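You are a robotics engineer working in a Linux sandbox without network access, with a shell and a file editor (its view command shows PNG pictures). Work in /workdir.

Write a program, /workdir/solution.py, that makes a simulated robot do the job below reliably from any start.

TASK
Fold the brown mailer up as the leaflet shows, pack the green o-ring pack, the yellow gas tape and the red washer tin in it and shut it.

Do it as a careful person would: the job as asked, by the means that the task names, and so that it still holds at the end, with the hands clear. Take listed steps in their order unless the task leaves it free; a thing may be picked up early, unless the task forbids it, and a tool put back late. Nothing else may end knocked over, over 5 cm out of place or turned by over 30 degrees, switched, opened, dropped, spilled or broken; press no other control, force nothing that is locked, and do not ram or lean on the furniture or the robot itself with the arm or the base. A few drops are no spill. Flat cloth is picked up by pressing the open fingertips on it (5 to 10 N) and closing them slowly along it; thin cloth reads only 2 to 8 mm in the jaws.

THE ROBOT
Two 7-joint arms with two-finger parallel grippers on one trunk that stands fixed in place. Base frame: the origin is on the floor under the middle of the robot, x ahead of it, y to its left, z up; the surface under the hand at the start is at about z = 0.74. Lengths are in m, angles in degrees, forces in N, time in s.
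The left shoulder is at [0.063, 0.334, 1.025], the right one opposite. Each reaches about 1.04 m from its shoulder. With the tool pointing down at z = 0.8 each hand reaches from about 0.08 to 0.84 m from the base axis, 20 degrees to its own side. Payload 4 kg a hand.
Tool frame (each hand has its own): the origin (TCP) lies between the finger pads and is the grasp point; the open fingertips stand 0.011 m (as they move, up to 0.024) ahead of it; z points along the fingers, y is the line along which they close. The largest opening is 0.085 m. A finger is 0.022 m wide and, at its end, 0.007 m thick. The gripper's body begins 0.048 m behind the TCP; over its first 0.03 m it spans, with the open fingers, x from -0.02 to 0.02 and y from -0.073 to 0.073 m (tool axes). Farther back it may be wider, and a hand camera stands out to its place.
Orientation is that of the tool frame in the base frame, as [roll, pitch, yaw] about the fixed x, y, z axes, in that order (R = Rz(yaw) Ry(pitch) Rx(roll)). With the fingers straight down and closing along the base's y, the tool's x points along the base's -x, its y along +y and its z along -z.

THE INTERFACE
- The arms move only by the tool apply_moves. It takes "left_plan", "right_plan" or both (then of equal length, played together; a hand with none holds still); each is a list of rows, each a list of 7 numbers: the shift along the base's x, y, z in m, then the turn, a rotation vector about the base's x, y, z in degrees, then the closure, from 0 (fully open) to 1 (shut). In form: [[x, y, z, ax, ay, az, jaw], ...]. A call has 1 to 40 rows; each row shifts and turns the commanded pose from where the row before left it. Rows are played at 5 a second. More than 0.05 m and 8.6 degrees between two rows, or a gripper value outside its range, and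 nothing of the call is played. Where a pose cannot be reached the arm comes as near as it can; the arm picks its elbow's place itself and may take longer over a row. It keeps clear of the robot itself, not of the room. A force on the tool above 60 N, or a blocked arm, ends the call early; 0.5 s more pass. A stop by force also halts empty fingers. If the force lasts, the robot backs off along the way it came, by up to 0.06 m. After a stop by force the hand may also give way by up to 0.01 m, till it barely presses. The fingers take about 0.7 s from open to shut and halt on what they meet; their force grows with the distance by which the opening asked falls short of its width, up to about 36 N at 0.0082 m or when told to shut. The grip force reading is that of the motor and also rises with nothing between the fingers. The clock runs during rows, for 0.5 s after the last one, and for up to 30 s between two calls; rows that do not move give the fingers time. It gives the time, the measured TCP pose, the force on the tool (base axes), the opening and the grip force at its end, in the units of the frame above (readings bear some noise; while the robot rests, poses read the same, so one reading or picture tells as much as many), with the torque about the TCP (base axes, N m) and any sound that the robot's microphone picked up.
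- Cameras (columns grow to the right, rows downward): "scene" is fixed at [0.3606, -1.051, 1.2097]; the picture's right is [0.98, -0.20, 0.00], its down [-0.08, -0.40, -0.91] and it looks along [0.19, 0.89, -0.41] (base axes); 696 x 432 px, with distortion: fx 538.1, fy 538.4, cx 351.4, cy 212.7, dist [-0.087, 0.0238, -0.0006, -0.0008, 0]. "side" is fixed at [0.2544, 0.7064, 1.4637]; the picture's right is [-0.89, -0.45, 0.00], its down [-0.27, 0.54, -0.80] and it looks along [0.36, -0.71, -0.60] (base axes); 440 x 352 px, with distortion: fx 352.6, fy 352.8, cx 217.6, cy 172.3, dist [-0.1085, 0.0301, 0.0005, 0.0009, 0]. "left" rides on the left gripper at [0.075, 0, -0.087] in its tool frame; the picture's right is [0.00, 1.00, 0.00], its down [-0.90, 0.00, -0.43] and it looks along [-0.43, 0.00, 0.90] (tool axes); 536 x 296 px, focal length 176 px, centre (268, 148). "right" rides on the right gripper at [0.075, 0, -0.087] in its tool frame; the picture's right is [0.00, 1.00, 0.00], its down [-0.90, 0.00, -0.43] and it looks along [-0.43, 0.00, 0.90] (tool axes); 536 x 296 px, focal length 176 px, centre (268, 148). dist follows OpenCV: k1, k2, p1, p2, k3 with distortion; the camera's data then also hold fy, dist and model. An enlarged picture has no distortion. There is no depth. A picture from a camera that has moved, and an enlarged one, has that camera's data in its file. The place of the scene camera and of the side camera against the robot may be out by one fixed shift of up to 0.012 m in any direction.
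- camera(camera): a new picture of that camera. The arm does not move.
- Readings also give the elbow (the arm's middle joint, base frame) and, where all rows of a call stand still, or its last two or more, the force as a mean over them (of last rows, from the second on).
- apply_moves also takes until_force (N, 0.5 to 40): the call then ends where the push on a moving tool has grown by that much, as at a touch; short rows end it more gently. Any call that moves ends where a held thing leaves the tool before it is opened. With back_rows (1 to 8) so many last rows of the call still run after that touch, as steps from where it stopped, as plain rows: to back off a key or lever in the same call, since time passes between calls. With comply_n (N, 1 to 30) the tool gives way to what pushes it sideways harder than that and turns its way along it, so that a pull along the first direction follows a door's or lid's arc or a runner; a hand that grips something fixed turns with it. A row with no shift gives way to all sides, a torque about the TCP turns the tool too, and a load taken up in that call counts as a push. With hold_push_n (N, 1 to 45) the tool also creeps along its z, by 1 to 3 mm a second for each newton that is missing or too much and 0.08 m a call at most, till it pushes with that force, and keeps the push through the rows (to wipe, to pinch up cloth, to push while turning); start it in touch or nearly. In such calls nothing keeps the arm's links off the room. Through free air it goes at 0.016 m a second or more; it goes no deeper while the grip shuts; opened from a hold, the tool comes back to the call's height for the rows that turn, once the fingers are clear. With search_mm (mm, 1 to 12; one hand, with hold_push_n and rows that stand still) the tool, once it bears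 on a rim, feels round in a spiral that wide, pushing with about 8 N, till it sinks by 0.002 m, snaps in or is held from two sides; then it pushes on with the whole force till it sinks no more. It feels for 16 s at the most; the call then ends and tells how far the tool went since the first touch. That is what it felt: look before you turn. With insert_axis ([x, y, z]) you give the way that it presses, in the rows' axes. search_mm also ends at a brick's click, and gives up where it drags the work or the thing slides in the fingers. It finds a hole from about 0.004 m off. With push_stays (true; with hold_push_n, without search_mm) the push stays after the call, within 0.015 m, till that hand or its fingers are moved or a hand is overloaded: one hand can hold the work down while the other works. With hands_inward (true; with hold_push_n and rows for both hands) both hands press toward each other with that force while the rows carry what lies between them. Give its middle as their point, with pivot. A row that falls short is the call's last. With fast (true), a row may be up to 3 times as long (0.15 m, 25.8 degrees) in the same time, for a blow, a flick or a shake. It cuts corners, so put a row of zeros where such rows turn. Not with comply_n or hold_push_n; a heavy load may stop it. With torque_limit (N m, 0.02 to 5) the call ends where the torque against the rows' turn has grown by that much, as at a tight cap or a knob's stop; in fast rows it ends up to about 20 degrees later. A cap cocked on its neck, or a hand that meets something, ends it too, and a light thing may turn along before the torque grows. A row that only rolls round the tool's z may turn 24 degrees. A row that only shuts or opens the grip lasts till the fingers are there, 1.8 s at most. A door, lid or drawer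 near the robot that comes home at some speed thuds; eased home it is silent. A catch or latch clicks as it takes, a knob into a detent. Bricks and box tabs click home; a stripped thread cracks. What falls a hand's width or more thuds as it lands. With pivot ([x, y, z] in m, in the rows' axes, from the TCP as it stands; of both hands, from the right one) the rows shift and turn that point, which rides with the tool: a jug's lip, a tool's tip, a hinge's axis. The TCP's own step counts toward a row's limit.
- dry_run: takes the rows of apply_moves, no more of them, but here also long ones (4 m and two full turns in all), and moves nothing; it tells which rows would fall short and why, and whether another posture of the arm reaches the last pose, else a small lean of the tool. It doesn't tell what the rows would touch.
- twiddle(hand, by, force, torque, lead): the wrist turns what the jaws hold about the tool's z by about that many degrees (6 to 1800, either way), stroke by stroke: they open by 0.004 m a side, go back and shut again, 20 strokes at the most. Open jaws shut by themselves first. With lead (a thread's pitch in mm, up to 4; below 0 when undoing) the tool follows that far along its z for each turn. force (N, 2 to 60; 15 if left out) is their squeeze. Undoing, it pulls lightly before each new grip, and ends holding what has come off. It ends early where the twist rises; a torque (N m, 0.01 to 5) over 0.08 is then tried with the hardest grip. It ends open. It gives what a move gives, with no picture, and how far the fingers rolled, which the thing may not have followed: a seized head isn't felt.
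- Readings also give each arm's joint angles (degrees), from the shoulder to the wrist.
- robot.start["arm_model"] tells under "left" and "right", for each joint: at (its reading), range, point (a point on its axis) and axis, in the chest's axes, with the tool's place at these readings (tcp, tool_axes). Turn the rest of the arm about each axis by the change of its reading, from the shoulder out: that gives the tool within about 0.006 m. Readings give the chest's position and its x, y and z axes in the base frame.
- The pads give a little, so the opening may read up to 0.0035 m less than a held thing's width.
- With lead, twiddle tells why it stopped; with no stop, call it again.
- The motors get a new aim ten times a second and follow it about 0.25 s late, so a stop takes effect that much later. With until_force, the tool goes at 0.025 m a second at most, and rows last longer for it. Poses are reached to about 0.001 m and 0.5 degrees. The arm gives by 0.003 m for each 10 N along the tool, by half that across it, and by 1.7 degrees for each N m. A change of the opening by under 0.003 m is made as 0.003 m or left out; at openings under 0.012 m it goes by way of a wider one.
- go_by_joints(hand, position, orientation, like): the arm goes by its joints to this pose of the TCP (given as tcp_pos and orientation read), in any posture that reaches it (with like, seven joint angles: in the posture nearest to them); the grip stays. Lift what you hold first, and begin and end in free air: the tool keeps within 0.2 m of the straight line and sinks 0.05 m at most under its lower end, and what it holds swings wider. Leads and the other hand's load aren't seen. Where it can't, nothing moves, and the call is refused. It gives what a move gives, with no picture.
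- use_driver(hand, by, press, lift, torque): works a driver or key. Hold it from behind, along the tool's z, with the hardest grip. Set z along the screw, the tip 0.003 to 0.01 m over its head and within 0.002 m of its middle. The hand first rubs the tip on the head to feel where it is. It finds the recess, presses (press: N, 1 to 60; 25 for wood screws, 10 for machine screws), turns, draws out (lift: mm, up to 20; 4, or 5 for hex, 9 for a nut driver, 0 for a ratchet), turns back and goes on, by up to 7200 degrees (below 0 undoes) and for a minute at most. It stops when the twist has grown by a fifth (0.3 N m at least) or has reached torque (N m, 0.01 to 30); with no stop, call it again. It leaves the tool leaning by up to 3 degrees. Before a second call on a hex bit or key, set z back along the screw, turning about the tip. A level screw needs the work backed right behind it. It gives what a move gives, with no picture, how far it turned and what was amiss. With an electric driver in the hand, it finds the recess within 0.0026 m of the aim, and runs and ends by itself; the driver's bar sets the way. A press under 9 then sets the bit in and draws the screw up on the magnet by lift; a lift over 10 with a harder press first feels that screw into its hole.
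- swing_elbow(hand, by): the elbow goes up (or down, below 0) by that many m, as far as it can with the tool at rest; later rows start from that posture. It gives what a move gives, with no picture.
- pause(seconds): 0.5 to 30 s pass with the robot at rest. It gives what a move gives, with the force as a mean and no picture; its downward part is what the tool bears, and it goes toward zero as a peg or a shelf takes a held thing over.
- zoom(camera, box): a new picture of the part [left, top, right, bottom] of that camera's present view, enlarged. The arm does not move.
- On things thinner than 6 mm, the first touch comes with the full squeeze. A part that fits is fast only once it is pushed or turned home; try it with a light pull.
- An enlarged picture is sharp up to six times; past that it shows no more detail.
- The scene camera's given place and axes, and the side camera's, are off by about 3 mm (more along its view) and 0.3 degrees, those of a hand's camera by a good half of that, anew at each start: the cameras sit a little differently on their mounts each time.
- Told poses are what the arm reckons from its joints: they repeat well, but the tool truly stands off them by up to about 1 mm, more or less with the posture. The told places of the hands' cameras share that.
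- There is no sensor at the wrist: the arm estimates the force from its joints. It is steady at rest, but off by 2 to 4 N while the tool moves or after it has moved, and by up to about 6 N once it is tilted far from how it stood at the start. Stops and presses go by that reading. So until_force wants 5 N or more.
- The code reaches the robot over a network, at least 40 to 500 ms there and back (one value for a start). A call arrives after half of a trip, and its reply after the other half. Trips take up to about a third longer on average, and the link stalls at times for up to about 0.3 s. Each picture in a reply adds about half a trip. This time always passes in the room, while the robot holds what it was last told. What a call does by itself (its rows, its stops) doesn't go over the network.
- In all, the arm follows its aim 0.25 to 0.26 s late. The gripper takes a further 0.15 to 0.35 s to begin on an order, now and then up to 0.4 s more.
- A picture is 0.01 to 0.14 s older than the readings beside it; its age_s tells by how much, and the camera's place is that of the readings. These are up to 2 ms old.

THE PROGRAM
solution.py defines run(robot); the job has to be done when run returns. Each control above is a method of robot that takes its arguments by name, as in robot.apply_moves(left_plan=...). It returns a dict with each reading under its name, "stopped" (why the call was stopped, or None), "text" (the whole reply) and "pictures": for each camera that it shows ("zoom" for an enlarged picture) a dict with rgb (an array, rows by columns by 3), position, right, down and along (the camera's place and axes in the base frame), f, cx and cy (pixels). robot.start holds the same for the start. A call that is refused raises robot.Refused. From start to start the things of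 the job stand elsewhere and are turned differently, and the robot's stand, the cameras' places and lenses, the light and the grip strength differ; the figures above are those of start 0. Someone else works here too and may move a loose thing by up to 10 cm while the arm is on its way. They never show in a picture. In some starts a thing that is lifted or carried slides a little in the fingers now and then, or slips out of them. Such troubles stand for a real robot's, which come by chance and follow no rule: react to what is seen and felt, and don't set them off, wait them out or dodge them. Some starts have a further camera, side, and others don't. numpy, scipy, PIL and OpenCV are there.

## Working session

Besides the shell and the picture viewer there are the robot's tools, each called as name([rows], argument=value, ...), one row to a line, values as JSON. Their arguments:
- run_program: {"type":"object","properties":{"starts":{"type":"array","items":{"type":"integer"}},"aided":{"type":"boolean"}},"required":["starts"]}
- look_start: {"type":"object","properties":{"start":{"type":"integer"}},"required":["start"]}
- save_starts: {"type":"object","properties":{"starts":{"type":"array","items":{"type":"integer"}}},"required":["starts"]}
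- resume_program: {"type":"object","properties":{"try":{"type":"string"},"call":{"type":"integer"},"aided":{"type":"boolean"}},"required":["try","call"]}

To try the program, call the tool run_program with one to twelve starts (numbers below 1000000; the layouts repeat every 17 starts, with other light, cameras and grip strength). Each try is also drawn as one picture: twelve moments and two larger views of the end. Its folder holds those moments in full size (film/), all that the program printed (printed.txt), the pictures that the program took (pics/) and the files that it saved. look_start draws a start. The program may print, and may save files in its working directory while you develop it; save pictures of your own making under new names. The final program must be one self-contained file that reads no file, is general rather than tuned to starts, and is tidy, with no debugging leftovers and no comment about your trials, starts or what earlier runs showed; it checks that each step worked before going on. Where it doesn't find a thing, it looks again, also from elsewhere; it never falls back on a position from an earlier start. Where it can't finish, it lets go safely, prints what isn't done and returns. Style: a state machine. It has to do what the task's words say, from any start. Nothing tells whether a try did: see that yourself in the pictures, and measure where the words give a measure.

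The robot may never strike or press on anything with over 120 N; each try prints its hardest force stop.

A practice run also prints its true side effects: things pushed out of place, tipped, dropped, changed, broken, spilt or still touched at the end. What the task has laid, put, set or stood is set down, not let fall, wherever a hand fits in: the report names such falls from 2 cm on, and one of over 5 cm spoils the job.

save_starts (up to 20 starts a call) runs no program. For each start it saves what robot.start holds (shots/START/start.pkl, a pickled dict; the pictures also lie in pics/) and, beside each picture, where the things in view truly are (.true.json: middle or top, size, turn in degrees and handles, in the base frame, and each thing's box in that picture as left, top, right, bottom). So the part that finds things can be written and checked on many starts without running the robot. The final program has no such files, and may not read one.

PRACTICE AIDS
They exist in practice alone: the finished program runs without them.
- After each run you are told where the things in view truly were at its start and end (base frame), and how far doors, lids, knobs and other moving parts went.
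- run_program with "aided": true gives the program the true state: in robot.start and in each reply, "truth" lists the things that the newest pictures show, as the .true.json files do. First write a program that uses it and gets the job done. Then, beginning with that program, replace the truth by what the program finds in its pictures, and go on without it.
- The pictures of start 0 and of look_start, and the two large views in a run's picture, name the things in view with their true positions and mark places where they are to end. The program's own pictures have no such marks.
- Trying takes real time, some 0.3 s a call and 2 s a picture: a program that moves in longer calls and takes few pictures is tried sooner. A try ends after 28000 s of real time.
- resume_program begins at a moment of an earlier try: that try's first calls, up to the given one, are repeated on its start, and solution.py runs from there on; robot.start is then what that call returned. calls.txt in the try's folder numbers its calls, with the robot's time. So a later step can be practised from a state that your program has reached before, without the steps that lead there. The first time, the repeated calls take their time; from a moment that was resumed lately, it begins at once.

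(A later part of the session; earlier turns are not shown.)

```bash
cd /workdir; ls; wc -l src/*; cat dev/b.py; cat dev/p.sh; cat src/a_head.py src/b_model.py
```

```text
__pycache__
dev
pics
runs
shots
solution.py
src
start0
   86 src/a_head.py
  120 src/b_model.py
  318 src/c_vision.py
  226 src/d_rig.py
  785 src/e_job.py
 1535 total
"""b.py [--resume run call] [--until a,b] [extra.py]: builds a dev solution.py"""
import sys,glob,base64,py_compile
a=sys.argv[1:]; s=''.join(open(f).read() for f in sorted(glob.glob('/workdir/src/[a-e]_*.py')))
if '--final' not in a:
  s+=open('/workdir/dev/debug.py').read()
  while a:
    x=a.pop(0)
    if x=='--resume':
        d=sorted(glob.glob('/workdir/runs/'+a.pop(0)+'*'))[0]; s+='RESUME=%r\n'%base64.b64encode(open(d+'/c%03d.pkl'%int(a.pop(0)),'rb').read())
    elif x=='--until': s+='UNTIL=%r\n'%(tuple(a.pop(0).split(',')),)
    else: s+=open('/workdir/dev/'+x).read()
open('/workdir/solution.py','w').write(s); py_compile.compile('/workdir/solution.py',doraise=True)
#!/bin/bash
d=$(ls -d /workdir/runs/* | tail -1); cat $d/log.txt | cut -c1-${1:-260}
"""Fold a roll-end mailer up from its flat blank, pack three things in it and shut it.

Lengths are in mm and angles in degrees; only the class Rig speaks to the robot, in metres.
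The mailer's frame has its origin on the table under the middle of the floor panel, u to the
right, v towards the lid and w up. Moves are written for the right hand on the right half of
the mailer and mirrored for the left. The states of the job are the methods of the class Job.
"""
import re
from collections import namedtuple

import cv2
import numpy as np
from scipy.spatial.transform import Rotation

TABLE = 740.0
RIGHT, LEFT = 1, -1
SIDES = (RIGHT, LEFT)
FRONT, BACK = -1, 1
HAND = {RIGHT: "right", LEFT: "left"}
END = {FRONT: "front", BACK: "back"}


class Setback(Exception):
    """A step did not work; the job looks again and decides anew."""


# --------------------------------------------------------------------------------- geometry

def vec(*values):
    return np.array(values, float)


def unit(v):
    return v / np.linalg.norm(v, axis=-1, keepdims=True)


def cos_sin(angle):
    return np.cos(np.radians(angle)), np.sin(np.radians(angle))


def wrap(angle):
    return (angle + 180.0) % 360.0 - 180.0


def turn(axis, angle):
    return Rotation.from_rotvec(np.asarray(axis, float) * angle, degrees=True).as_matrix()


def turn_between(a, b):
    """Rotation vector, in degrees, that takes orientation a to orientation b."""
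    return Rotation.from_matrix(b @ a.T).as_rotvec(degrees=True)


def nearest_rotation(m):
    u, _, vt = np.linalg.svd(m)
    return u @ vt


def steps(first, last, most):
    """Evenly spaced values after first up to last, no further apart than most."""
    return np.linspace(first, last, int(np.ceil(abs(last - first) / most)) + 1)[1:]


X, Y, Z = np.eye(3)


class Place:
    """A frame on the table top."""

    def __init__(self, x, y, yaw):
        self.x, self.y, self.yaw = float(x), float(y), float(yaw)
        self.origin = vec(x, y, TABLE)
        self.axes = turn(Z, yaw)

    def to_base(self, points):
        return np.asarray(points, float) @ self.axes.T + self.origin

    def from_base(self, points):
        return (np.asarray(points, float) - self.origin) @ self.axes

    def moved(self, dx, dy, dyaw):
        return Place(self.x + dx, self.y + dy, self.yaw + dyaw)

    def offset_to(self, other):
        return vec(other.x - self.x, other.y - self.y, wrap(other.yaw - self.yaw))


# ------------------------------------------------------------------------------- the mailer

CARD = 2.8
HALF = CARD / 2
Panel = namedtuple("Panel", "parent outline edges")


def blank_panels():
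    """The panels of the flat blank, parents first. Each outline begins with its crease;
    edges tells for each of its sides whether it is that crease (h), cut (c) or neither."""
    panels = {
        "floor": Panel(None, [(-98, -59), (98, -59), (98, 59), (-98, 59)], "----"),
        "front wall": Panel("floor", [(-95.5, -59), (95.5, -59), (95.5, -127.7), (11, -127.7),
                                      (-11, -127.7), (-95.5, -127.7)], "h-c-c-"),
        "back wall": Panel("floor", [(-95.5, 59), (95.5, 59), (95.5, 128), (-95.5, 128)], "h---"),
        "lid": Panel("back wall", [(-87, 128), (87, 128), (87, 242), (-87, 242)], "h---"),
        "tuck": Panel("lid", [(-83, 242), (83, 242), (82, 288), (77, 300), (65, 305), (-65, 305),
                              (-77, 300), (-82, 288)], "hccccccc"),
    }
    ear = [(95.5, 62), (95.5, 126.5), (126, 124.5), (150, 110.5), (150, 66), (146, 62)]
    for side, hand in HAND.items():
        half = {
            "front ear": Panel("front wall", [(u, -v) for u, v in ear], "hccc-c"),
            "back ear": Panel("back wall", ear, "hccc-c"),
            "outer": Panel("floor", [(98, -60.5), (98, 60.5), (167, 60.5), (167, -60.5)], "hc-c"),
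            "top": Panel(hand + " outer", [(167, -57), (167, 57), (174, 57), (174, -57)], "h---"),
            "inner": Panel(hand + " top", [(174, -56.7), (174, 56.7), (239.5, 54), (239.5, 42),
                                           (239.5, 21), (239.5, -21), (239.5, -42), (239.5, -54)],
                           "hcc-c-cc"),
            "wing": Panel("lid", [(87, 131), (87, 235), (146, 215.5), (146, 179), (130, 160),
                                  (116, 145), (99, 133.5)], "hcccccc"),
        }
        for name, (parent, outline, edges) in half.items():
            panels[f"{hand} {name}"] = Panel(parent, [(side * u, v) for u, v in outline], edges)
    return {name: p._replace(outline=np.c_[p.outline, np.full(len(p.outline), HALF)])
            for name, p in panels.items()}


PANELS = blank_panels()
NAMES = list(PANELS)
PARENT = np.array([NAMES.index(p.parent or "floor") for p in PANELS.values()])


def outward_sides(outline):
    """Outward normals of a convex outline's sides, in its plane."""
    normals = unit(np.cross(np.roll(outline, -1, 0) - outline, Z))
    return normals * np.sign(np.sum(normals * (outline - outline.mean(0)), 1))[:, None]


OUTWARD = [outward_sides(p.outline) for p in PANELS.values()]
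Marks = namedtuple("Marks", "panel point along outward crease")


def edge_marks(spacing=9.0):
    """Points along every crease and cut edge of the blank, by which it is seen."""
    marks = []
    for index, panel in enumerate(PANELS.values()):
        ends = np.roll(panel.outline, -1, 0)
        for a, b, outward, kind in zip(panel.outline, ends, OUTWARD[index], panel.edges):
            count = 0 if kind == "-" else int(np.linalg.norm(b - a) / spacing)
            marks += [(index, a + (b - a) * (k + 0.5) / count, unit(b - a), outward, kind == "h")
                      for k in range(count)]
    return Marks(*map(np.array, zip(*marks)))


MARKS = edge_marks()


class Mailer:
    """Where the mailer is and how far each crease is bent."""

    def __init__(self, place, bends=None):
        self.place = place
        self.bends = bends or dict.fromkeys(NAMES, 0.0)

    def changed(self, shift=(0, 0, 0), bends=()):
        return Mailer(self.place.moved(*shift), {**self.bends, **dict(bends)})

    def frames(self):
        """Rotation and shift of each panel from the flat blank into the base frame."""
        rots, shifts = [self.place.axes], [self.place.origin]
        for index in range(1, len(NAMES)):
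            hinge = PANELS[NAMES[index]].outline[0]
            bend = turn(np.cross(Z, OUTWARD[index][0]), self.bends[NAMES[index]])
            rot, shift = rots[PARENT[index]], shifts[PARENT[index]]
            rots.append(rot @ bend)
            shifts.append(shift + rot @ (hinge - bend @ hinge))
        return np.array(rots), np.array(shifts)

    def locate(self, panels, points):
        rots, shifts = self.frames()
        return np.einsum("nij,nj->ni", rots[panels], points) + shifts[panels]

    def marks_seen_from(self, eye):
        """Panel, point in the blank and direction of the marks that no panel hides from eye.
        The points are moved onto that face or corner of the card which shows the edge."""
        rots, shifts = self.frames()
        eyes = np.einsum("nji,nj->ni", rots, eye - shifts)
        own, parent = MARKS.panel, PARENT[MARKS.panel]
        sight = eyes[own] - MARKS.point
        facing = np.sign(sight[:, 2])
        lift = Z * (facing * (np.sum(sight * MARKS.outward, 1) < 0))[:, None]
        parent_up = np.einsum("nji,nj->ni", rots[own], rots[parent][:, :, 2])
        inside = np.where((facing > 0) & (eyes[parent, 2] > HALF), 1.0, -1.0)
        corner = inside[:, None] * (Z + parent_up) / np.maximum(1 + parent_up[:, 2:], 0.7)
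        points = MARKS.point + HALF * np.where(MARKS.crease[:, None], corner, lift)

        base = np.einsum("nij,nj->ni", rots[own], points) + shifts[own]
        seen = np.ones(len(own), bool)
        for index, panel in enumerate(PANELS.values()):
            start = (base - shifts[index]) @ rots[index]
            ray = unit(eyes[index] - start)
            reach = (HALF - start[:, 2]) / np.where(np.abs(ray[:, 2]) < 1e-6, 1e-6, ray[:, 2])
            hit = start + ray * reach[:, None]
            beyond = hit @ OUTWARD[index].T - np.sum(panel.outline * OUTWARD[index], 1)
            touching = (own == index) | (MARKS.crease & (parent == index))
            seen &= (reach < 0.5) | (beyond.max(1) > np.where(touching, -1.5, 1.0))
        return own[seen], points[seen], MARKS.along[seen]
```

```bash
cd /workdir; cat src/c_vision.py
```

```text
# ----------------------------------------------------------------------------------- seeing

DIRECTIONS = 16
CHANCE = 0.4
MOUNT_SPREAD = vec(1.5, 1.5, 2.0, 0.17, 0.17, 0.17)


def blur(image, sigma):
    return cv2.GaussianBlur(image, (0, 0), sigma)


def disc(diameter):
    return cv2.getStructuringElement(cv2.MORPH_ELLIPSE, (int(diameter) | 1,) * 2)


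class View:
    """A picture of a hand's camera. mount is that camera's error of place and aim as far as
    it is known; blockers are balls (x, y, z, radius) that stand for the hands in view."""

    def __init__(self, side, picture, mount, blockers):
        self.side, self.mount, self.blockers = side, mount, blockers
        self.logs = np.log(np.asarray(picture["rgb"], np.float32) + 12)
        self.height, self.width = self.logs.shape[:2]
        self.eye = 1000 * np.array(picture["position"], float)
        self.axes = nearest_rotation(np.c_[picture["right"], picture["down"], picture["along"]])
        self.focal, self.centre = picture["f"], vec(picture["cx"], picture["cy"]) - 0.5
        self.edges = self.scale = None

    def project(self, points):
        seen = ((points - self.eye) @ self.axes - self.mount[:3]) @ turn(self.mount[3:], 1)
        return self.centre + self.focal * seen[..., :2] / np.maximum(seen[..., 2:], 1)

    def clear(self, points):
        """Which of the points are in the picture and not behind a hand."""
        pixels = self.project(points)
        inside = np.all((pixels > 4) & (pixels < (self.width - 5, self.height - 5)), 1)
        sight, balls = points - self.eye, self.blockers[:, :3] - self.eye
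        share = np.clip(sight @ balls.T / np.sum(sight ** 2, 1)[:, None], 0, 1)
        apart = np.linalg.norm(share[..., None] * sight[:, None] - balls, axis=2)
        return inside & np.all(apart > self.blockers[:, 3], 1)

    def find_edges(self, target):
        """How strong an edge or a line each pixel shows, for each direction."""
        self.scale = self.focal / ((target - self.eye) @ self.axes[:, 2])
        across = max(0.9, 1.2 * self.scale)
        ys, xs = np.mgrid[-12:13, -12:13]
        red, green, blue = cv2.split(self.logs)
        channels = ((red + green + blue) / 3 / 0.05, ((red + green) / 2 - blue) / 0.05)
        self.edges = np.zeros((DIRECTIONS, self.height, self.width), np.float32)
        for k, (c, s) in enumerate(zip(*cos_sin(np.arange(DIRECTIONS) * 180 / DIRECTIONS))):
            n, t = (ys * c - xs * s) / across, (xs * c + ys * s) / (3.3 * across)
            bell = np.exp(-(n ** 2 + t ** 2) / 2)
            line = (n ** 2 - np.sum(n ** 2 * bell) / bell.sum()) * bell
            for kernel in (n * bell, line):
                kernel = (2 * kernel / np.abs(kernel).sum()).astype(np.float32)
                self.edges[k] += sum(cv2.filter2D(channel, -1, kernel) ** 2 for channel in channels)

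    def edge_votes(self, pixels, directions, smooth=False):
        """From 0 to 1, how well edges of these directions show at these pixels."""
        layer = np.round(np.arctan2(directions[..., 1], directions[..., 0]) / np.pi * DIRECTIONS)
        xs = np.clip(pixels[..., 0], 0, self.width - 1)
        ys = np.clip(pixels[..., 1], 0, self.height - 1) + layer % DIRECTIONS * self.height
        strength = cv2.remap(self.edges.reshape(-1, self.width), np.atleast_2d(xs).astype(np.float32),
                             np.atleast_2d(ys).astype(np.float32), cv2.INTER_LINEAR)
        return strength / (1 + strength)

    def from_above(self, grid, height):
        """The picture's log colours on a level grid (xs, ys), and where it shows that grid."""
        points = np.dstack([*np.meshgrid(*grid, indexing="ij"),
                            np.full((len(grid[0]), len(grid[1])), TABLE + height)])
        pixels = self.project(points).astype(np.float32)
        shown = np.all((pixels > 0) & (pixels < (self.width - 1, self.height - 1)), 2)
        return cv2.remap(self.logs, pixels, None, cv2.INTER_LINEAR), shown


def visible_marks(mailer, view, names=None):
    """Panels and blank points of the marks that view shows, their pixels and directions."""
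    panels, points, along = mailer.marks_seen_from(view.eye)
    base = mailer.locate(panels, points)
    pixels = view.project(base)
    directions = view.project(mailer.locate(panels, points + along)) - pixels
    keep = view.clear(base) & (np.linalg.norm(directions, axis=1) > 0.3 * view.scale)
    if names is not None:
        keep &= np.isin(panels, [NAMES.index(name) for name in names])
    return panels[keep], points[keep], pixels[keep], unit(directions[keep])


def support(mailer, views, names=None):
    """The votes of all visible marks (of the named panels) for this state of the mailer."""
    votes = [np.zeros(0)]
    for view in views:
        _, _, pixels, directions = visible_marks(mailer, view, names)
        if len(pixels):
            votes.append(view.edge_votes(pixels, directions)[0])
    return np.concatenate(votes)


def search_place(mailer, views, reach, swing, names=None):
    """The mailer where its edges show best, up to reach and swing from where it was."""
    spacing = max(2.0, reach / 20)
    shifts = np.arange(-reach, reach + 0.1, spacing)
    shifts = np.stack(np.meshgrid(shifts, shifts, 0.0), -1).reshape(-1, 1, 3)
    best = []
    for dyaw in np.arange(-swing, swing + 0.1, spacing / 2):
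        turned, score = mailer.changed((0, 0, dyaw)), np.zeros(len(shifts))
        for view in views:
            panels, points, _, directions = visible_marks(turned, view, names)
            if len(panels):
                pixels = view.project(turned.locate(panels, points) + shifts)
                score += np.sum(view.edge_votes(pixels, directions) - CHANCE, 1)
        best.append((score.max(), *shifts[score.argmax(), 0, :2], dyaw))
    return mailer.changed(max(best)[1:])


def hanging_on(name):
    """This panel and all that it carries."""
    names = [name]
    for other, panel in PANELS.items():
        if panel.parent in names:
            names.append(other)
    return names


def search_bend(mailer, views, name, low, high):
    """The mailer with this crease bent as it shows best."""
    angles = np.arange(low, high + 0.1, 2.0)
    scores = [np.sum(support(mailer.changed(bends={name: angle}), views, hanging_on(name)) - CHANCE)
              for angle in angles]
    return mailer.changed(bends={name: angles[np.argmax(scores)]})


def nearest_edges(mailer, view, reach):
    """For the visible marks: how far (mm) the picture's edge lies beside each, and how surely."""
    panels, points, pixels, directions = visible_marks(mailer, view)
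    normals = directions @ np.array([[0, 1.0], [-1, 0]])
    if not len(panels):
        return panels, points, normals, np.zeros(0), np.zeros(0)
    offsets, spacing = np.linspace(-reach, reach, 25, retstep=True)
    votes = view.edge_votes(pixels[:, None] + normals[:, None] * offsets[:, None] * view.scale,
                            directions[:, None])
    left, middle, right = votes[:, :-2], votes[:, 1:-1], votes[:, 2:]
    worth = middle * (middle > left) * (middle >= right) * np.exp(-(offsets[1:-1] / reach) ** 2)
    pick = np.arange(len(votes)), worth.argmax(1)
    between = (right - left)[pick] / np.maximum(2 * (2 * middle - left - right)[pick], 1e-9)
    found = offsets[1:-1][pick[1]] + spacing * np.clip(between, -0.5, 0.5)
    return panels, points, normals, found, worth[pick] ** 2


def refine(mailer, views, names=(), mounts=()):
    """Fits the place, the named bends and the given mounts (in place) to the edges in view."""
    def beside(state, view, panels, points, normals):
        return np.sum(view.project(state.locate(panels, points)) * normals, 1) / view.scale

    names, free = list(names), 3 + len(names)
    for reach in (5.0, 4.0, 3.0, 2.5, 2.5):
        rows, misses, weights = [], [], []
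        nudged = [mailer.changed(0.1 * axis) for axis in np.eye(3)]
        nudged += [mailer.changed(bends={name: mailer.bends[name] + 0.1}) for name in names]
        for view in views:
            *marks, found, sure = nearest_edges(mailer, view, reach)
            now = beside(mailer, view, *marks)
            columns = [beside(state, view, *marks) - now for state in nudged]
            for mount in mounts:
                for k in range(6):
                    mount[k] += 0.1
                    columns.append(beside(mailer, view, *marks) - now)
                    mount[k] -= 0.1
            rows.append(10 * np.array(columns).T)
            misses.append(found)
            weights.append(sure)
        rows, misses, weights = np.vstack(rows), np.concatenate(misses), np.concatenate(weights)
        stiffness = np.concatenate([np.full(free, 0.02), *[(2 / MOUNT_SPREAD) ** 2 for _ in mounts]])
        pull = stiffness * np.concatenate([np.zeros(free), *mounts])
        change = np.zeros(len(stiffness))
        for _ in range(4):
            weighted = rows.T * weights / (1 + ((misses - rows @ change) / (0.3 * reach)) ** 2)
            change = np.linalg.solve(weighted @ rows + np.diag(stiffness), weighted @ misses - pull)
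        mailer = mailer.changed(change[:3], {n: mailer.bends[n] + d for n, d in zip(names, change[3:])})
        for mount, part in zip(mounts, change[free:].reshape(-1, 6)):
            mount += part
    return mailer


def track(mailer, views, unsure, fixed):
    """The mailer as views show it, and how well. unsure has the ranges of newly bent creases;
    the fixed ones cannot move any more."""
    loose = {name for crease in unsure for name in hanging_on(crease)}
    steady = [name for name in NAMES if name not in loose]
    free = [name for name in NAMES if name in unsure or (mailer.bends[name] and name not in fixed)]
    fits = []
    for reach, swing in ((20, 5), (110, 24)):
        fit = search_place(mailer, views, reach, swing, steady)
        fit = refine(search_place(fit, views, 8, 2, steady), views)
        for name in free:
            if name in unsure:
                fit = search_bend(fit, views, name, *unsure[name])
        fit = refine(fit, views, free)
        fits.append((fit, support(fit, views).mean()))
        if fits[-1][1] > 0.6:
            break
    return max(fits, key=lambda f: f[1])


def tints(logs, shown):
    """Redness, yellowness and lightness against the table's wood."""
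    red, green, blue = cv2.split(logs)
    values = np.dstack([red - green, green - blue, green])
    lit = shown & (green > np.log(70)) & (red > green) & (green > blue + 0.1)
    return cv2.split(values - np.median(values[lit if lit.any() else ...].reshape(-1, 3), 0))


def brownish(redness, yellowness, lightness):
    """Wood or card."""
    return (np.abs(redness) < 0.22) & (np.abs(redness + yellowness + 0.05) < 0.35) & (lightness > -1.0)


TABLE_GRID = np.arange(100, 1100, 4.0), np.arange(-760, 760, 4.0)


def footprint(place, grid):
    """The flat blank at place as a mask on a level grid."""
    mask = np.zeros((len(grid[0]), len(grid[1])), np.uint8)
    for panel in PANELS.values():
        cells = (place.to_base(panel.outline)[:, :2] - (grid[0][0], grid[1][0])) / np.diff(grid[0][:2])
        cv2.fillConvexPoly(mask, np.int32(16 * cells[:, ::-1]), 1, shift=4)
    return mask


def find_blank(views):
    """The flat blank, by its card being greyer than the wood and then by its edges."""
    greyer = 0
    for view in views:
        logs, shown = view.from_above(TABLE_GRID, CARD)
        redness, yellowness, lightness = tints(logs, shown)
        brown = (shown & brownish(redness, yellowness, lightness)).astype(np.float32)
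        colour = yellowness + redness / 2
        around = blur(colour * brown, 15) / (blur(brown, 15) + 1e-3)
        greyer += np.where(brown > 0, np.clip(around - colour, -0.06, 0.06),
                           -0.03 * (shown & (lightness > -1.3))).astype(np.float32)
    cells = (4.0 * np.arange(-84, 85),) * 2
    guesses = []
    for yaw in range(-180, 180, 3):
        inside = footprint(Place(0, 0, yaw), cells).astype(np.float32)
        score = cv2.filter2D(greyer, -1, inside - blur(inside, 4), borderType=cv2.BORDER_CONSTANT)
        i, j = np.unravel_index(score.argmax(), score.shape)
        guesses.append((score[i, j], TABLE_GRID[0][i], TABLE_GRID[1][j], yaw))
    places = []
    for _, *numbers in sorted(guesses, reverse=True):
        if len(places) < 3 and all(abs(wrap(numbers[2] - p.yaw)) > 10 for p in places):
            places.append(Place(*numbers))
    for view in views:
        view.find_edges(places[0].origin)
    fits = [refine(search_place(Mailer(place), views, 10, 3), views) for place in places]
    return max(fits, key=lambda mailer: np.sum(support(mailer, views) - CHANCE))


def table_map(views):
    """Masks on TABLE_GRID: where there is bare wood or card, and where something else was seen."""
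    bare, seen = False, False
    for view in views:
        logs, shown = view.from_above(TABLE_GRID, 0)
        redness, yellowness, lightness = tints(logs, shown)
        bare = bare | (shown & brownish(redness, yellowness, lightness))
        seen = seen | (shown & (lightness > -1.0))
    bare = cv2.morphologyEx(bare.astype(np.uint8), cv2.MORPH_CLOSE, disc(7)) > 0
    return bare, seen & ~bare


Good = namedtuple("Good", "length width height coloured")
GOODS = {
    "green o-ring pack": Good(70, 44, 16, lambda red, yellow: red < -0.42),
    "yellow gas tape": Good(52, 52, 17, lambda red, yellow: (yellow > 0.4) & (np.abs(red) < 0.25)),
    "red washer tin": Good(48, 48, 16, lambda red, yellow: (red > 0.3) & (yellow < 0.1)),
}
PACK, TAPE, TIN = GOODS


def rim(name):
    """The outline of one of the goods from above, in its own frame."""
    good = GOODS[name]
    if good.length > good.width:
        return np.array([(1, 1, 0), (-1, 1, 0), (-1, -1, 0), (1, -1, 0)]) * vec(*good[:3]) / 2
    return np.c_[(*cos_sin(np.arange(0, 360, 15)), np.zeros(24))] * good.width / 2


def find_good(name, view, floor=0.0):
    """How well (0 to 1) and where view shows one of the goods lying at the height floor."""
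    good, middle = GOODS[name], floor + GOODS[name].height / 2
    grid = np.arange(200, 1000, 2.0), np.arange(-720, 720, 2.0)
    logs, shown = view.from_above(grid, middle)
    redness, yellowness, lightness = tints(logs, shown)
    mask = (shown & good.coloured(redness, yellowness) & (lightness > -1.9)).astype(np.uint8)
    mask = cv2.morphologyEx(mask, cv2.MORPH_CLOSE, disc(5))
    for contour in cv2.findContours(mask, cv2.RETR_LIST, cv2.CHAIN_APPROX_SIMPLE)[0]:
        if cv2.contourArea(contour) < 600:
            cv2.drawContours(mask, [contour], 0, 1, -1)
    mask = cv2.morphologyEx(mask, cv2.MORPH_OPEN, disc(9))
    corner, best = vec(grid[0][0], grid[1][0]), (0.0, None)
    for contour in cv2.findContours(mask, cv2.RETR_EXTERNAL, cv2.CHAIN_APPROX_SIMPLE)[0]:
        blob = cv2.convexHull(np.float32(contour[:, 0, ::-1] * 2 + corner))
        moments = cv2.moments(blob)
        if not 0.4 < moments["m00"] / (good.length * good.width) < 2.2:
            continue
        for yaw in range(0, 180, 2) if good.length > good.width else (0,):
            place = Place(moments["m10"] / moments["m00"], moments["m01"] / moments["m00"], yaw)
            solid = np.vstack([place.to_base(rim(name) + h * Z) for h in (floor, floor + good.height)])
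            sight = solid - view.eye
            shadow = view.eye + sight * (TABLE + middle - view.eye[2]) / sight[:, 2:]
            shadow = cv2.convexHull(np.float32(shadow[:, :2]))
            shared = cv2.intersectConvexConvex(blob, shadow)[0]
            match = shared / (moments["m00"] + cv2.contourArea(shadow) - shared)
            if match > best[0]:
                # The sides may be dark or of another colour, but the far edge is the top's.
                away = unit((place.origin - view.eye)[:2])
                best = match, place.moved(*(np.max(blob @ away) + 1 - np.max(shadow @ away)) * away, 0)
    return best
```

```bash
cd /workdir; cat src/d_rig.py
```

```text
# -------------------------------------------------------------------------------- the robot

OPEN = 85.0
Pose = namedtuple("Pose", "pos rot gap")


def tip_reach(gap):
    """How far the fingertips stand ahead of the TCP at this opening."""
    return np.sqrt(57.0 ** 2 - (gap / 2 - 5.3) ** 2) - 32.75


def attitude(lean_to, lean, camera):
    """Fingers down with the camera at azimuth camera, the wrist then leant towards lean_to."""
    return turn(turn(Z, lean_to) @ Y, lean) @ turn(Z, camera + 180) @ np.diag([-1.0, 1, -1])


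def tip_pose(place, side, point, rot, gap=0.0, finger=0, end=BACK):
    """Pose with the fingertips at point: their middle, or the inner edge of finger +1 or -1
    along the tool's y. Point and rot are mirrored for the left side and for the front end."""
    mirror = np.diag([side, end, 1.0])
    tcp = np.asarray(point, float) - rot @ vec(0, finger * gap / 2, tip_reach(gap))
    return Pose(place.to_base(mirror @ tcp),
                place.axes @ mirror @ rot @ np.diag([1.0, side * end, 1.0]), gap)


def raised(pose, height):
    return pose._replace(pos=pose.pos + height * Z)


class Arm:
    """Kinematics of one arm, to choose postures and to tell what is within reach."""

    def __init__(self, model, chest):
        self.zero = np.array(model["at"])
        self.low, self.high = np.array(model["range"]).T + [[2], [-2]]
        self.points = 1000 * np.array(model["point"]) + chest
        self.axes = unit(np.array(model["axis"]))
        self.cross = np.array([np.cross(np.eye(3), axis) for axis in self.axes])
        self.tcp = 1000 * np.array(model["tcp"]) + chest
        self.tool = nearest_rotation(np.array(model["tool_axes"]).T)

    def forward(self, joints):
        rot, shift, points, axes = np.eye(3), np.zeros(3), [], []
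        for point, axis, cross, c, s in zip(self.points, self.axes, self.cross,
                                            *cos_sin(joints - self.zero)):
            points.append(rot @ point + shift)
            axes.append(rot @ axis)
            bend = np.eye(3) + s * cross + (1 - c) * cross @ cross
            shift, rot = shift + rot @ (point - bend @ point), rot @ bend
        return rot @ self.tcp + shift, rot @ self.tool, np.array(points), np.array(axes)

    def solve(self, pose, joints, rounds=60):
        """Joint angles near joints for pose, elbow up; also the miss and the elbow's height."""
        joints = np.array(joints, float)
        for k in range(rounds):
            tcp, rot, points, axes = self.forward(joints)
            miss = np.r_[(pose.pos - tcp) / 1000, 0.3 * np.radians(turn_between(rot, pose.rot))]
            jacobian = np.r_[np.cross(axes, tcp - points).T / 1000, 0.3 * axes.T]
            inverse = jacobian.T @ np.linalg.inv(jacobian @ jacobian.T + 1e-4 * np.eye(6))
            wish = np.r_[np.cross(axes[:3], points[3] - points[:3])[:, 2] / 1000, np.zeros(4)]
            wish += 0.6 * (np.exp((self.low - joints) / 8) - np.exp((joints - self.high) / 8))
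            wish -= inverse @ (jacobian @ wish)
            change = np.degrees(inverse @ miss + wish * (0.5 if k < rounds - 8 else 0))
            change *= min(1, 15 / max(np.abs(change).max(), 1e-9))
            joints = np.clip(joints + change, self.low, self.high)
        return joints, 1000 * np.linalg.norm(miss), points[3, 2]

    def posture(self, pose, flipped=False):
        """The best joint angles for pose, with the wrist bent the usual or the other way."""
        wrist = pose.pos - 310 * pose.rot[:, 2] - self.points[1]
        heading = np.degrees(np.arctan2(wrist[1], wrist[0])) * self.axes[0, 2]
        found = []
        for roll in (-100, 0, 100):
            for twist, bend in ((110, -60), (-110, -60)) if flipped else ((0, 70), (0, -40)):
                joints, miss, elbow = self.solve(pose, [heading, 30, 0, 90, twist, bend, roll])
                room = min(np.minimum(joints - self.low, self.high - joints).min(), 28)
                cost = miss - elbow / 500 - room / 50 + 2 * ((joints[5] < 0) != flipped)
                found.append((cost, joints, miss))
        return min(found, key=lambda f: f[0])[1:]


class Rig:
    """Both arms and their cameras."""

    def __init__(self, robot):
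        self.robot, self.reading = robot, robot.start
        chest = 1000 * np.array(robot.start["chest position"])
        self.arms = {s: Arm(robot.start["arm_model"][HAND[s]], chest) for s in SIDES}
        self.aim = {s: self.pose(s) for s in SIDES}
        self.mounts = {s: np.zeros(6) for s in SIDES}
        self.clicks = 0
        self.lenses = {s: self.lens(s) for s in SIDES}

    def call(self, name, **arguments):
        try:
            reply = getattr(self.robot, name)(**arguments)
        except self.robot.Refused as refusal:
            raise Setback(f"{name} was refused: {refusal}") from None
        if "left_tcp_pos" in reply:
            self.reading = reply
        self.clicks += "".join(re.findall(r"heard: .*", reply["text"])).count("click")
        return reply

    def read(self, side, name):
        return np.array(self.reading[f"{HAND[side]}_{name}"], float)

    def gap(self, side):
        return 1000 * float(self.read(side, "finger_gap"))

    def pose(self, side):
        rot = Rotation.from_euler("xyz", self.read(side, "orientation"), degrees=True)
        return Pose(1000 * self.read(side, "tcp_pos"), rot.as_matrix(), self.gap(side))

    def lag(self, side):
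        """How far the tool stands off its aim, which tells what pushes on it."""
        return self.pose(side).pos - self.aim[side].pos

    def settle(self, side):
        self.aim[side] = self.pose(side)._replace(gap=self.aim[side].gap)

    def interpolate(self, paths, step, swing):
        """The paths of the hands, in step with each other, cut into one pose per row."""
        rows = {side: [] for side in paths}
        last = {side: self.aim[side] for side in paths}
        for goals in zip(*paths.values()):
            ways = [(side, goal, last[side], turn_between(last[side].rot, goal.rot))
                    for side, goal in zip(paths, goals)]
            count = int(np.ceil(max(max(np.linalg.norm(goal.pos - start.pos) / step,
                                        np.linalg.norm(spin) / swing, 0.5)
                                    for _, goal, start, spin in ways) - 1e-6))
            for side, goal, start, spin in ways:
                rows[side] += [Pose(start.pos + t * (goal.pos - start.pos), turn(spin, t) @ start.rot,
                                    start.gap + t * (goal.gap - start.gap))
                               for t in np.arange(1, count + 1) / count]
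                last[side] = goal
        return rows

    def plan(self, side, poses):
        rows, last = [], self.aim[side]
        for pose in poses:
            rows.append([*((pose.pos - last.pos) / 1000), *turn_between(last.rot, pose.rot),
                         np.clip(1 - pose.gap / OPEN, 0, 1)])
            last = pose
        return np.array(rows).tolist()

    def move_both(self, paths, step=40.0, swing=8.0, rest=1, carrying=False, **options):
        """Plays the paths (side: poses). A flap that slides out of the fingers stops a call
        as a lost load does; unless the hand is carrying, the rest of the path is then played."""
        while paths:
            rows = {side: poses + poses[-1:] * rest
                    for side, poses in self.interpolate(paths, step, swing).items()}
            paths = None
            for first in range(0, len(next(iter(rows.values()))), 40):
                part = {side: poses[first:first + 40] for side, poses in rows.items()}
                reply = self.call("apply_moves", **options,
                                  **{HAND[s] + "_plan": self.plan(s, part[s]) for s in part})
                stop, short = reply["stopped"], "out of reach" in reply["text"]
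                row = re.search(r"stopped in row (\d+)", reply["text"])
                played = int(row.group(1)) if stop and row else 40
                for side, poses in part.items():
                    self.aim[side] = poses[:max(played, 1)][-1]
                    if stop or short or "hold_push_n" in options:
                        self.settle(side)
                if short:
                    raise Setback("a pose was out of reach")
                if not stop:
                    continue
                if "left the tool" in stop and not carrying:
                    paths = {s: poses[first + played - 1:] or poses[-1:] for s, poses in rows.items()}
                    rest = 0
                elif "by as much as was asked" not in stop:
                    raise Setback(stop)
                break

    def move(self, side, poses, **options):
        self.move_both({side: poses}, **options)

    def grip(self, side, gap, rest=4, **options):
        self.move(side, [self.aim[side]._replace(gap=gap)], rest=rest, **options)

    def jump(self, side, pose, joints):
        """Goes by the joints, through free air, to pose in the posture nearest to joints."""
        angles = Rotation.from_matrix(pose.rot).as_euler("xyz", degrees=True)
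        reply = self.call("go_by_joints", hand=HAND[side], position=(pose.pos / 1000).tolist(),
                          orientation=angles.tolist(), like=np.asarray(joints).tolist())
        self.settle(side)
        if reply["stopped"]:
            raise Setback(reply["stopped"])

    def blockers(self):
        """Balls (x, y, z, radius) that cover both hands."""
        balls = []
        for side in SIDES:
            pos, rot, gap = self.pose(side)
            tip, half = tip_reach(gap), gap / 2
            own = [(0, 0, z, 46) for z in range(-95, -340, -40)] + [(0, 0, -62, 30)]
            for s in (1, -1):
                own += [(0, s * (half + 4), tip - back, 16) for back in (8, 20, 32)]
                own += [(0, s * (half + 16), tip - 52, 23), (0, s * (half / 2 + 32), -56, 28)]
            own = np.array(own, float)
            balls.append(np.c_[pos + own[:, :3] @ rot.T, own[:, 3]])
        return np.vstack(balls)

    def view(self, side, around=None):
        """A new picture of that hand's camera, enlarged to the points around if given."""
        if around is None:
            picture = self.call("camera", camera=HAND[side])["pictures"][HAND[side]]
        else:
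            lens, (pos, rot, _) = self.lenses[side], self.pose(side)
            seen = ((around - pos) @ rot - lens.eye) @ lens.axes
            pixels = lens.centre + lens.focal * seen[:, :2] / np.maximum(seen[:, 2:], 20)
            size = vec(lens.width, lens.height)
            low, high = np.clip(pixels.min(0) - 10, 0, size), np.clip(pixels.max(0) + 10, 0, size)
            half = size / 2 * np.clip(np.max((high - low) / size), 0.25, 1)
            middle = np.clip((low + high) / 2, half, size - half)
            box = [int(x) for x in (*(middle - half), *(middle + half))]
            picture = self.call("zoom", camera=HAND[side], box=box)["pictures"]["zoom"]
        return View(side, picture, self.mounts[side], self.blockers())

    def lens(self, side):
        """That hand's camera in the frame of its tool."""
        lens, (pos, rot, _) = self.view(side), self.pose(side)
        lens.eye, lens.axes = (lens.eye - pos) @ rot, rot.T @ lens.axes
        return lens
```

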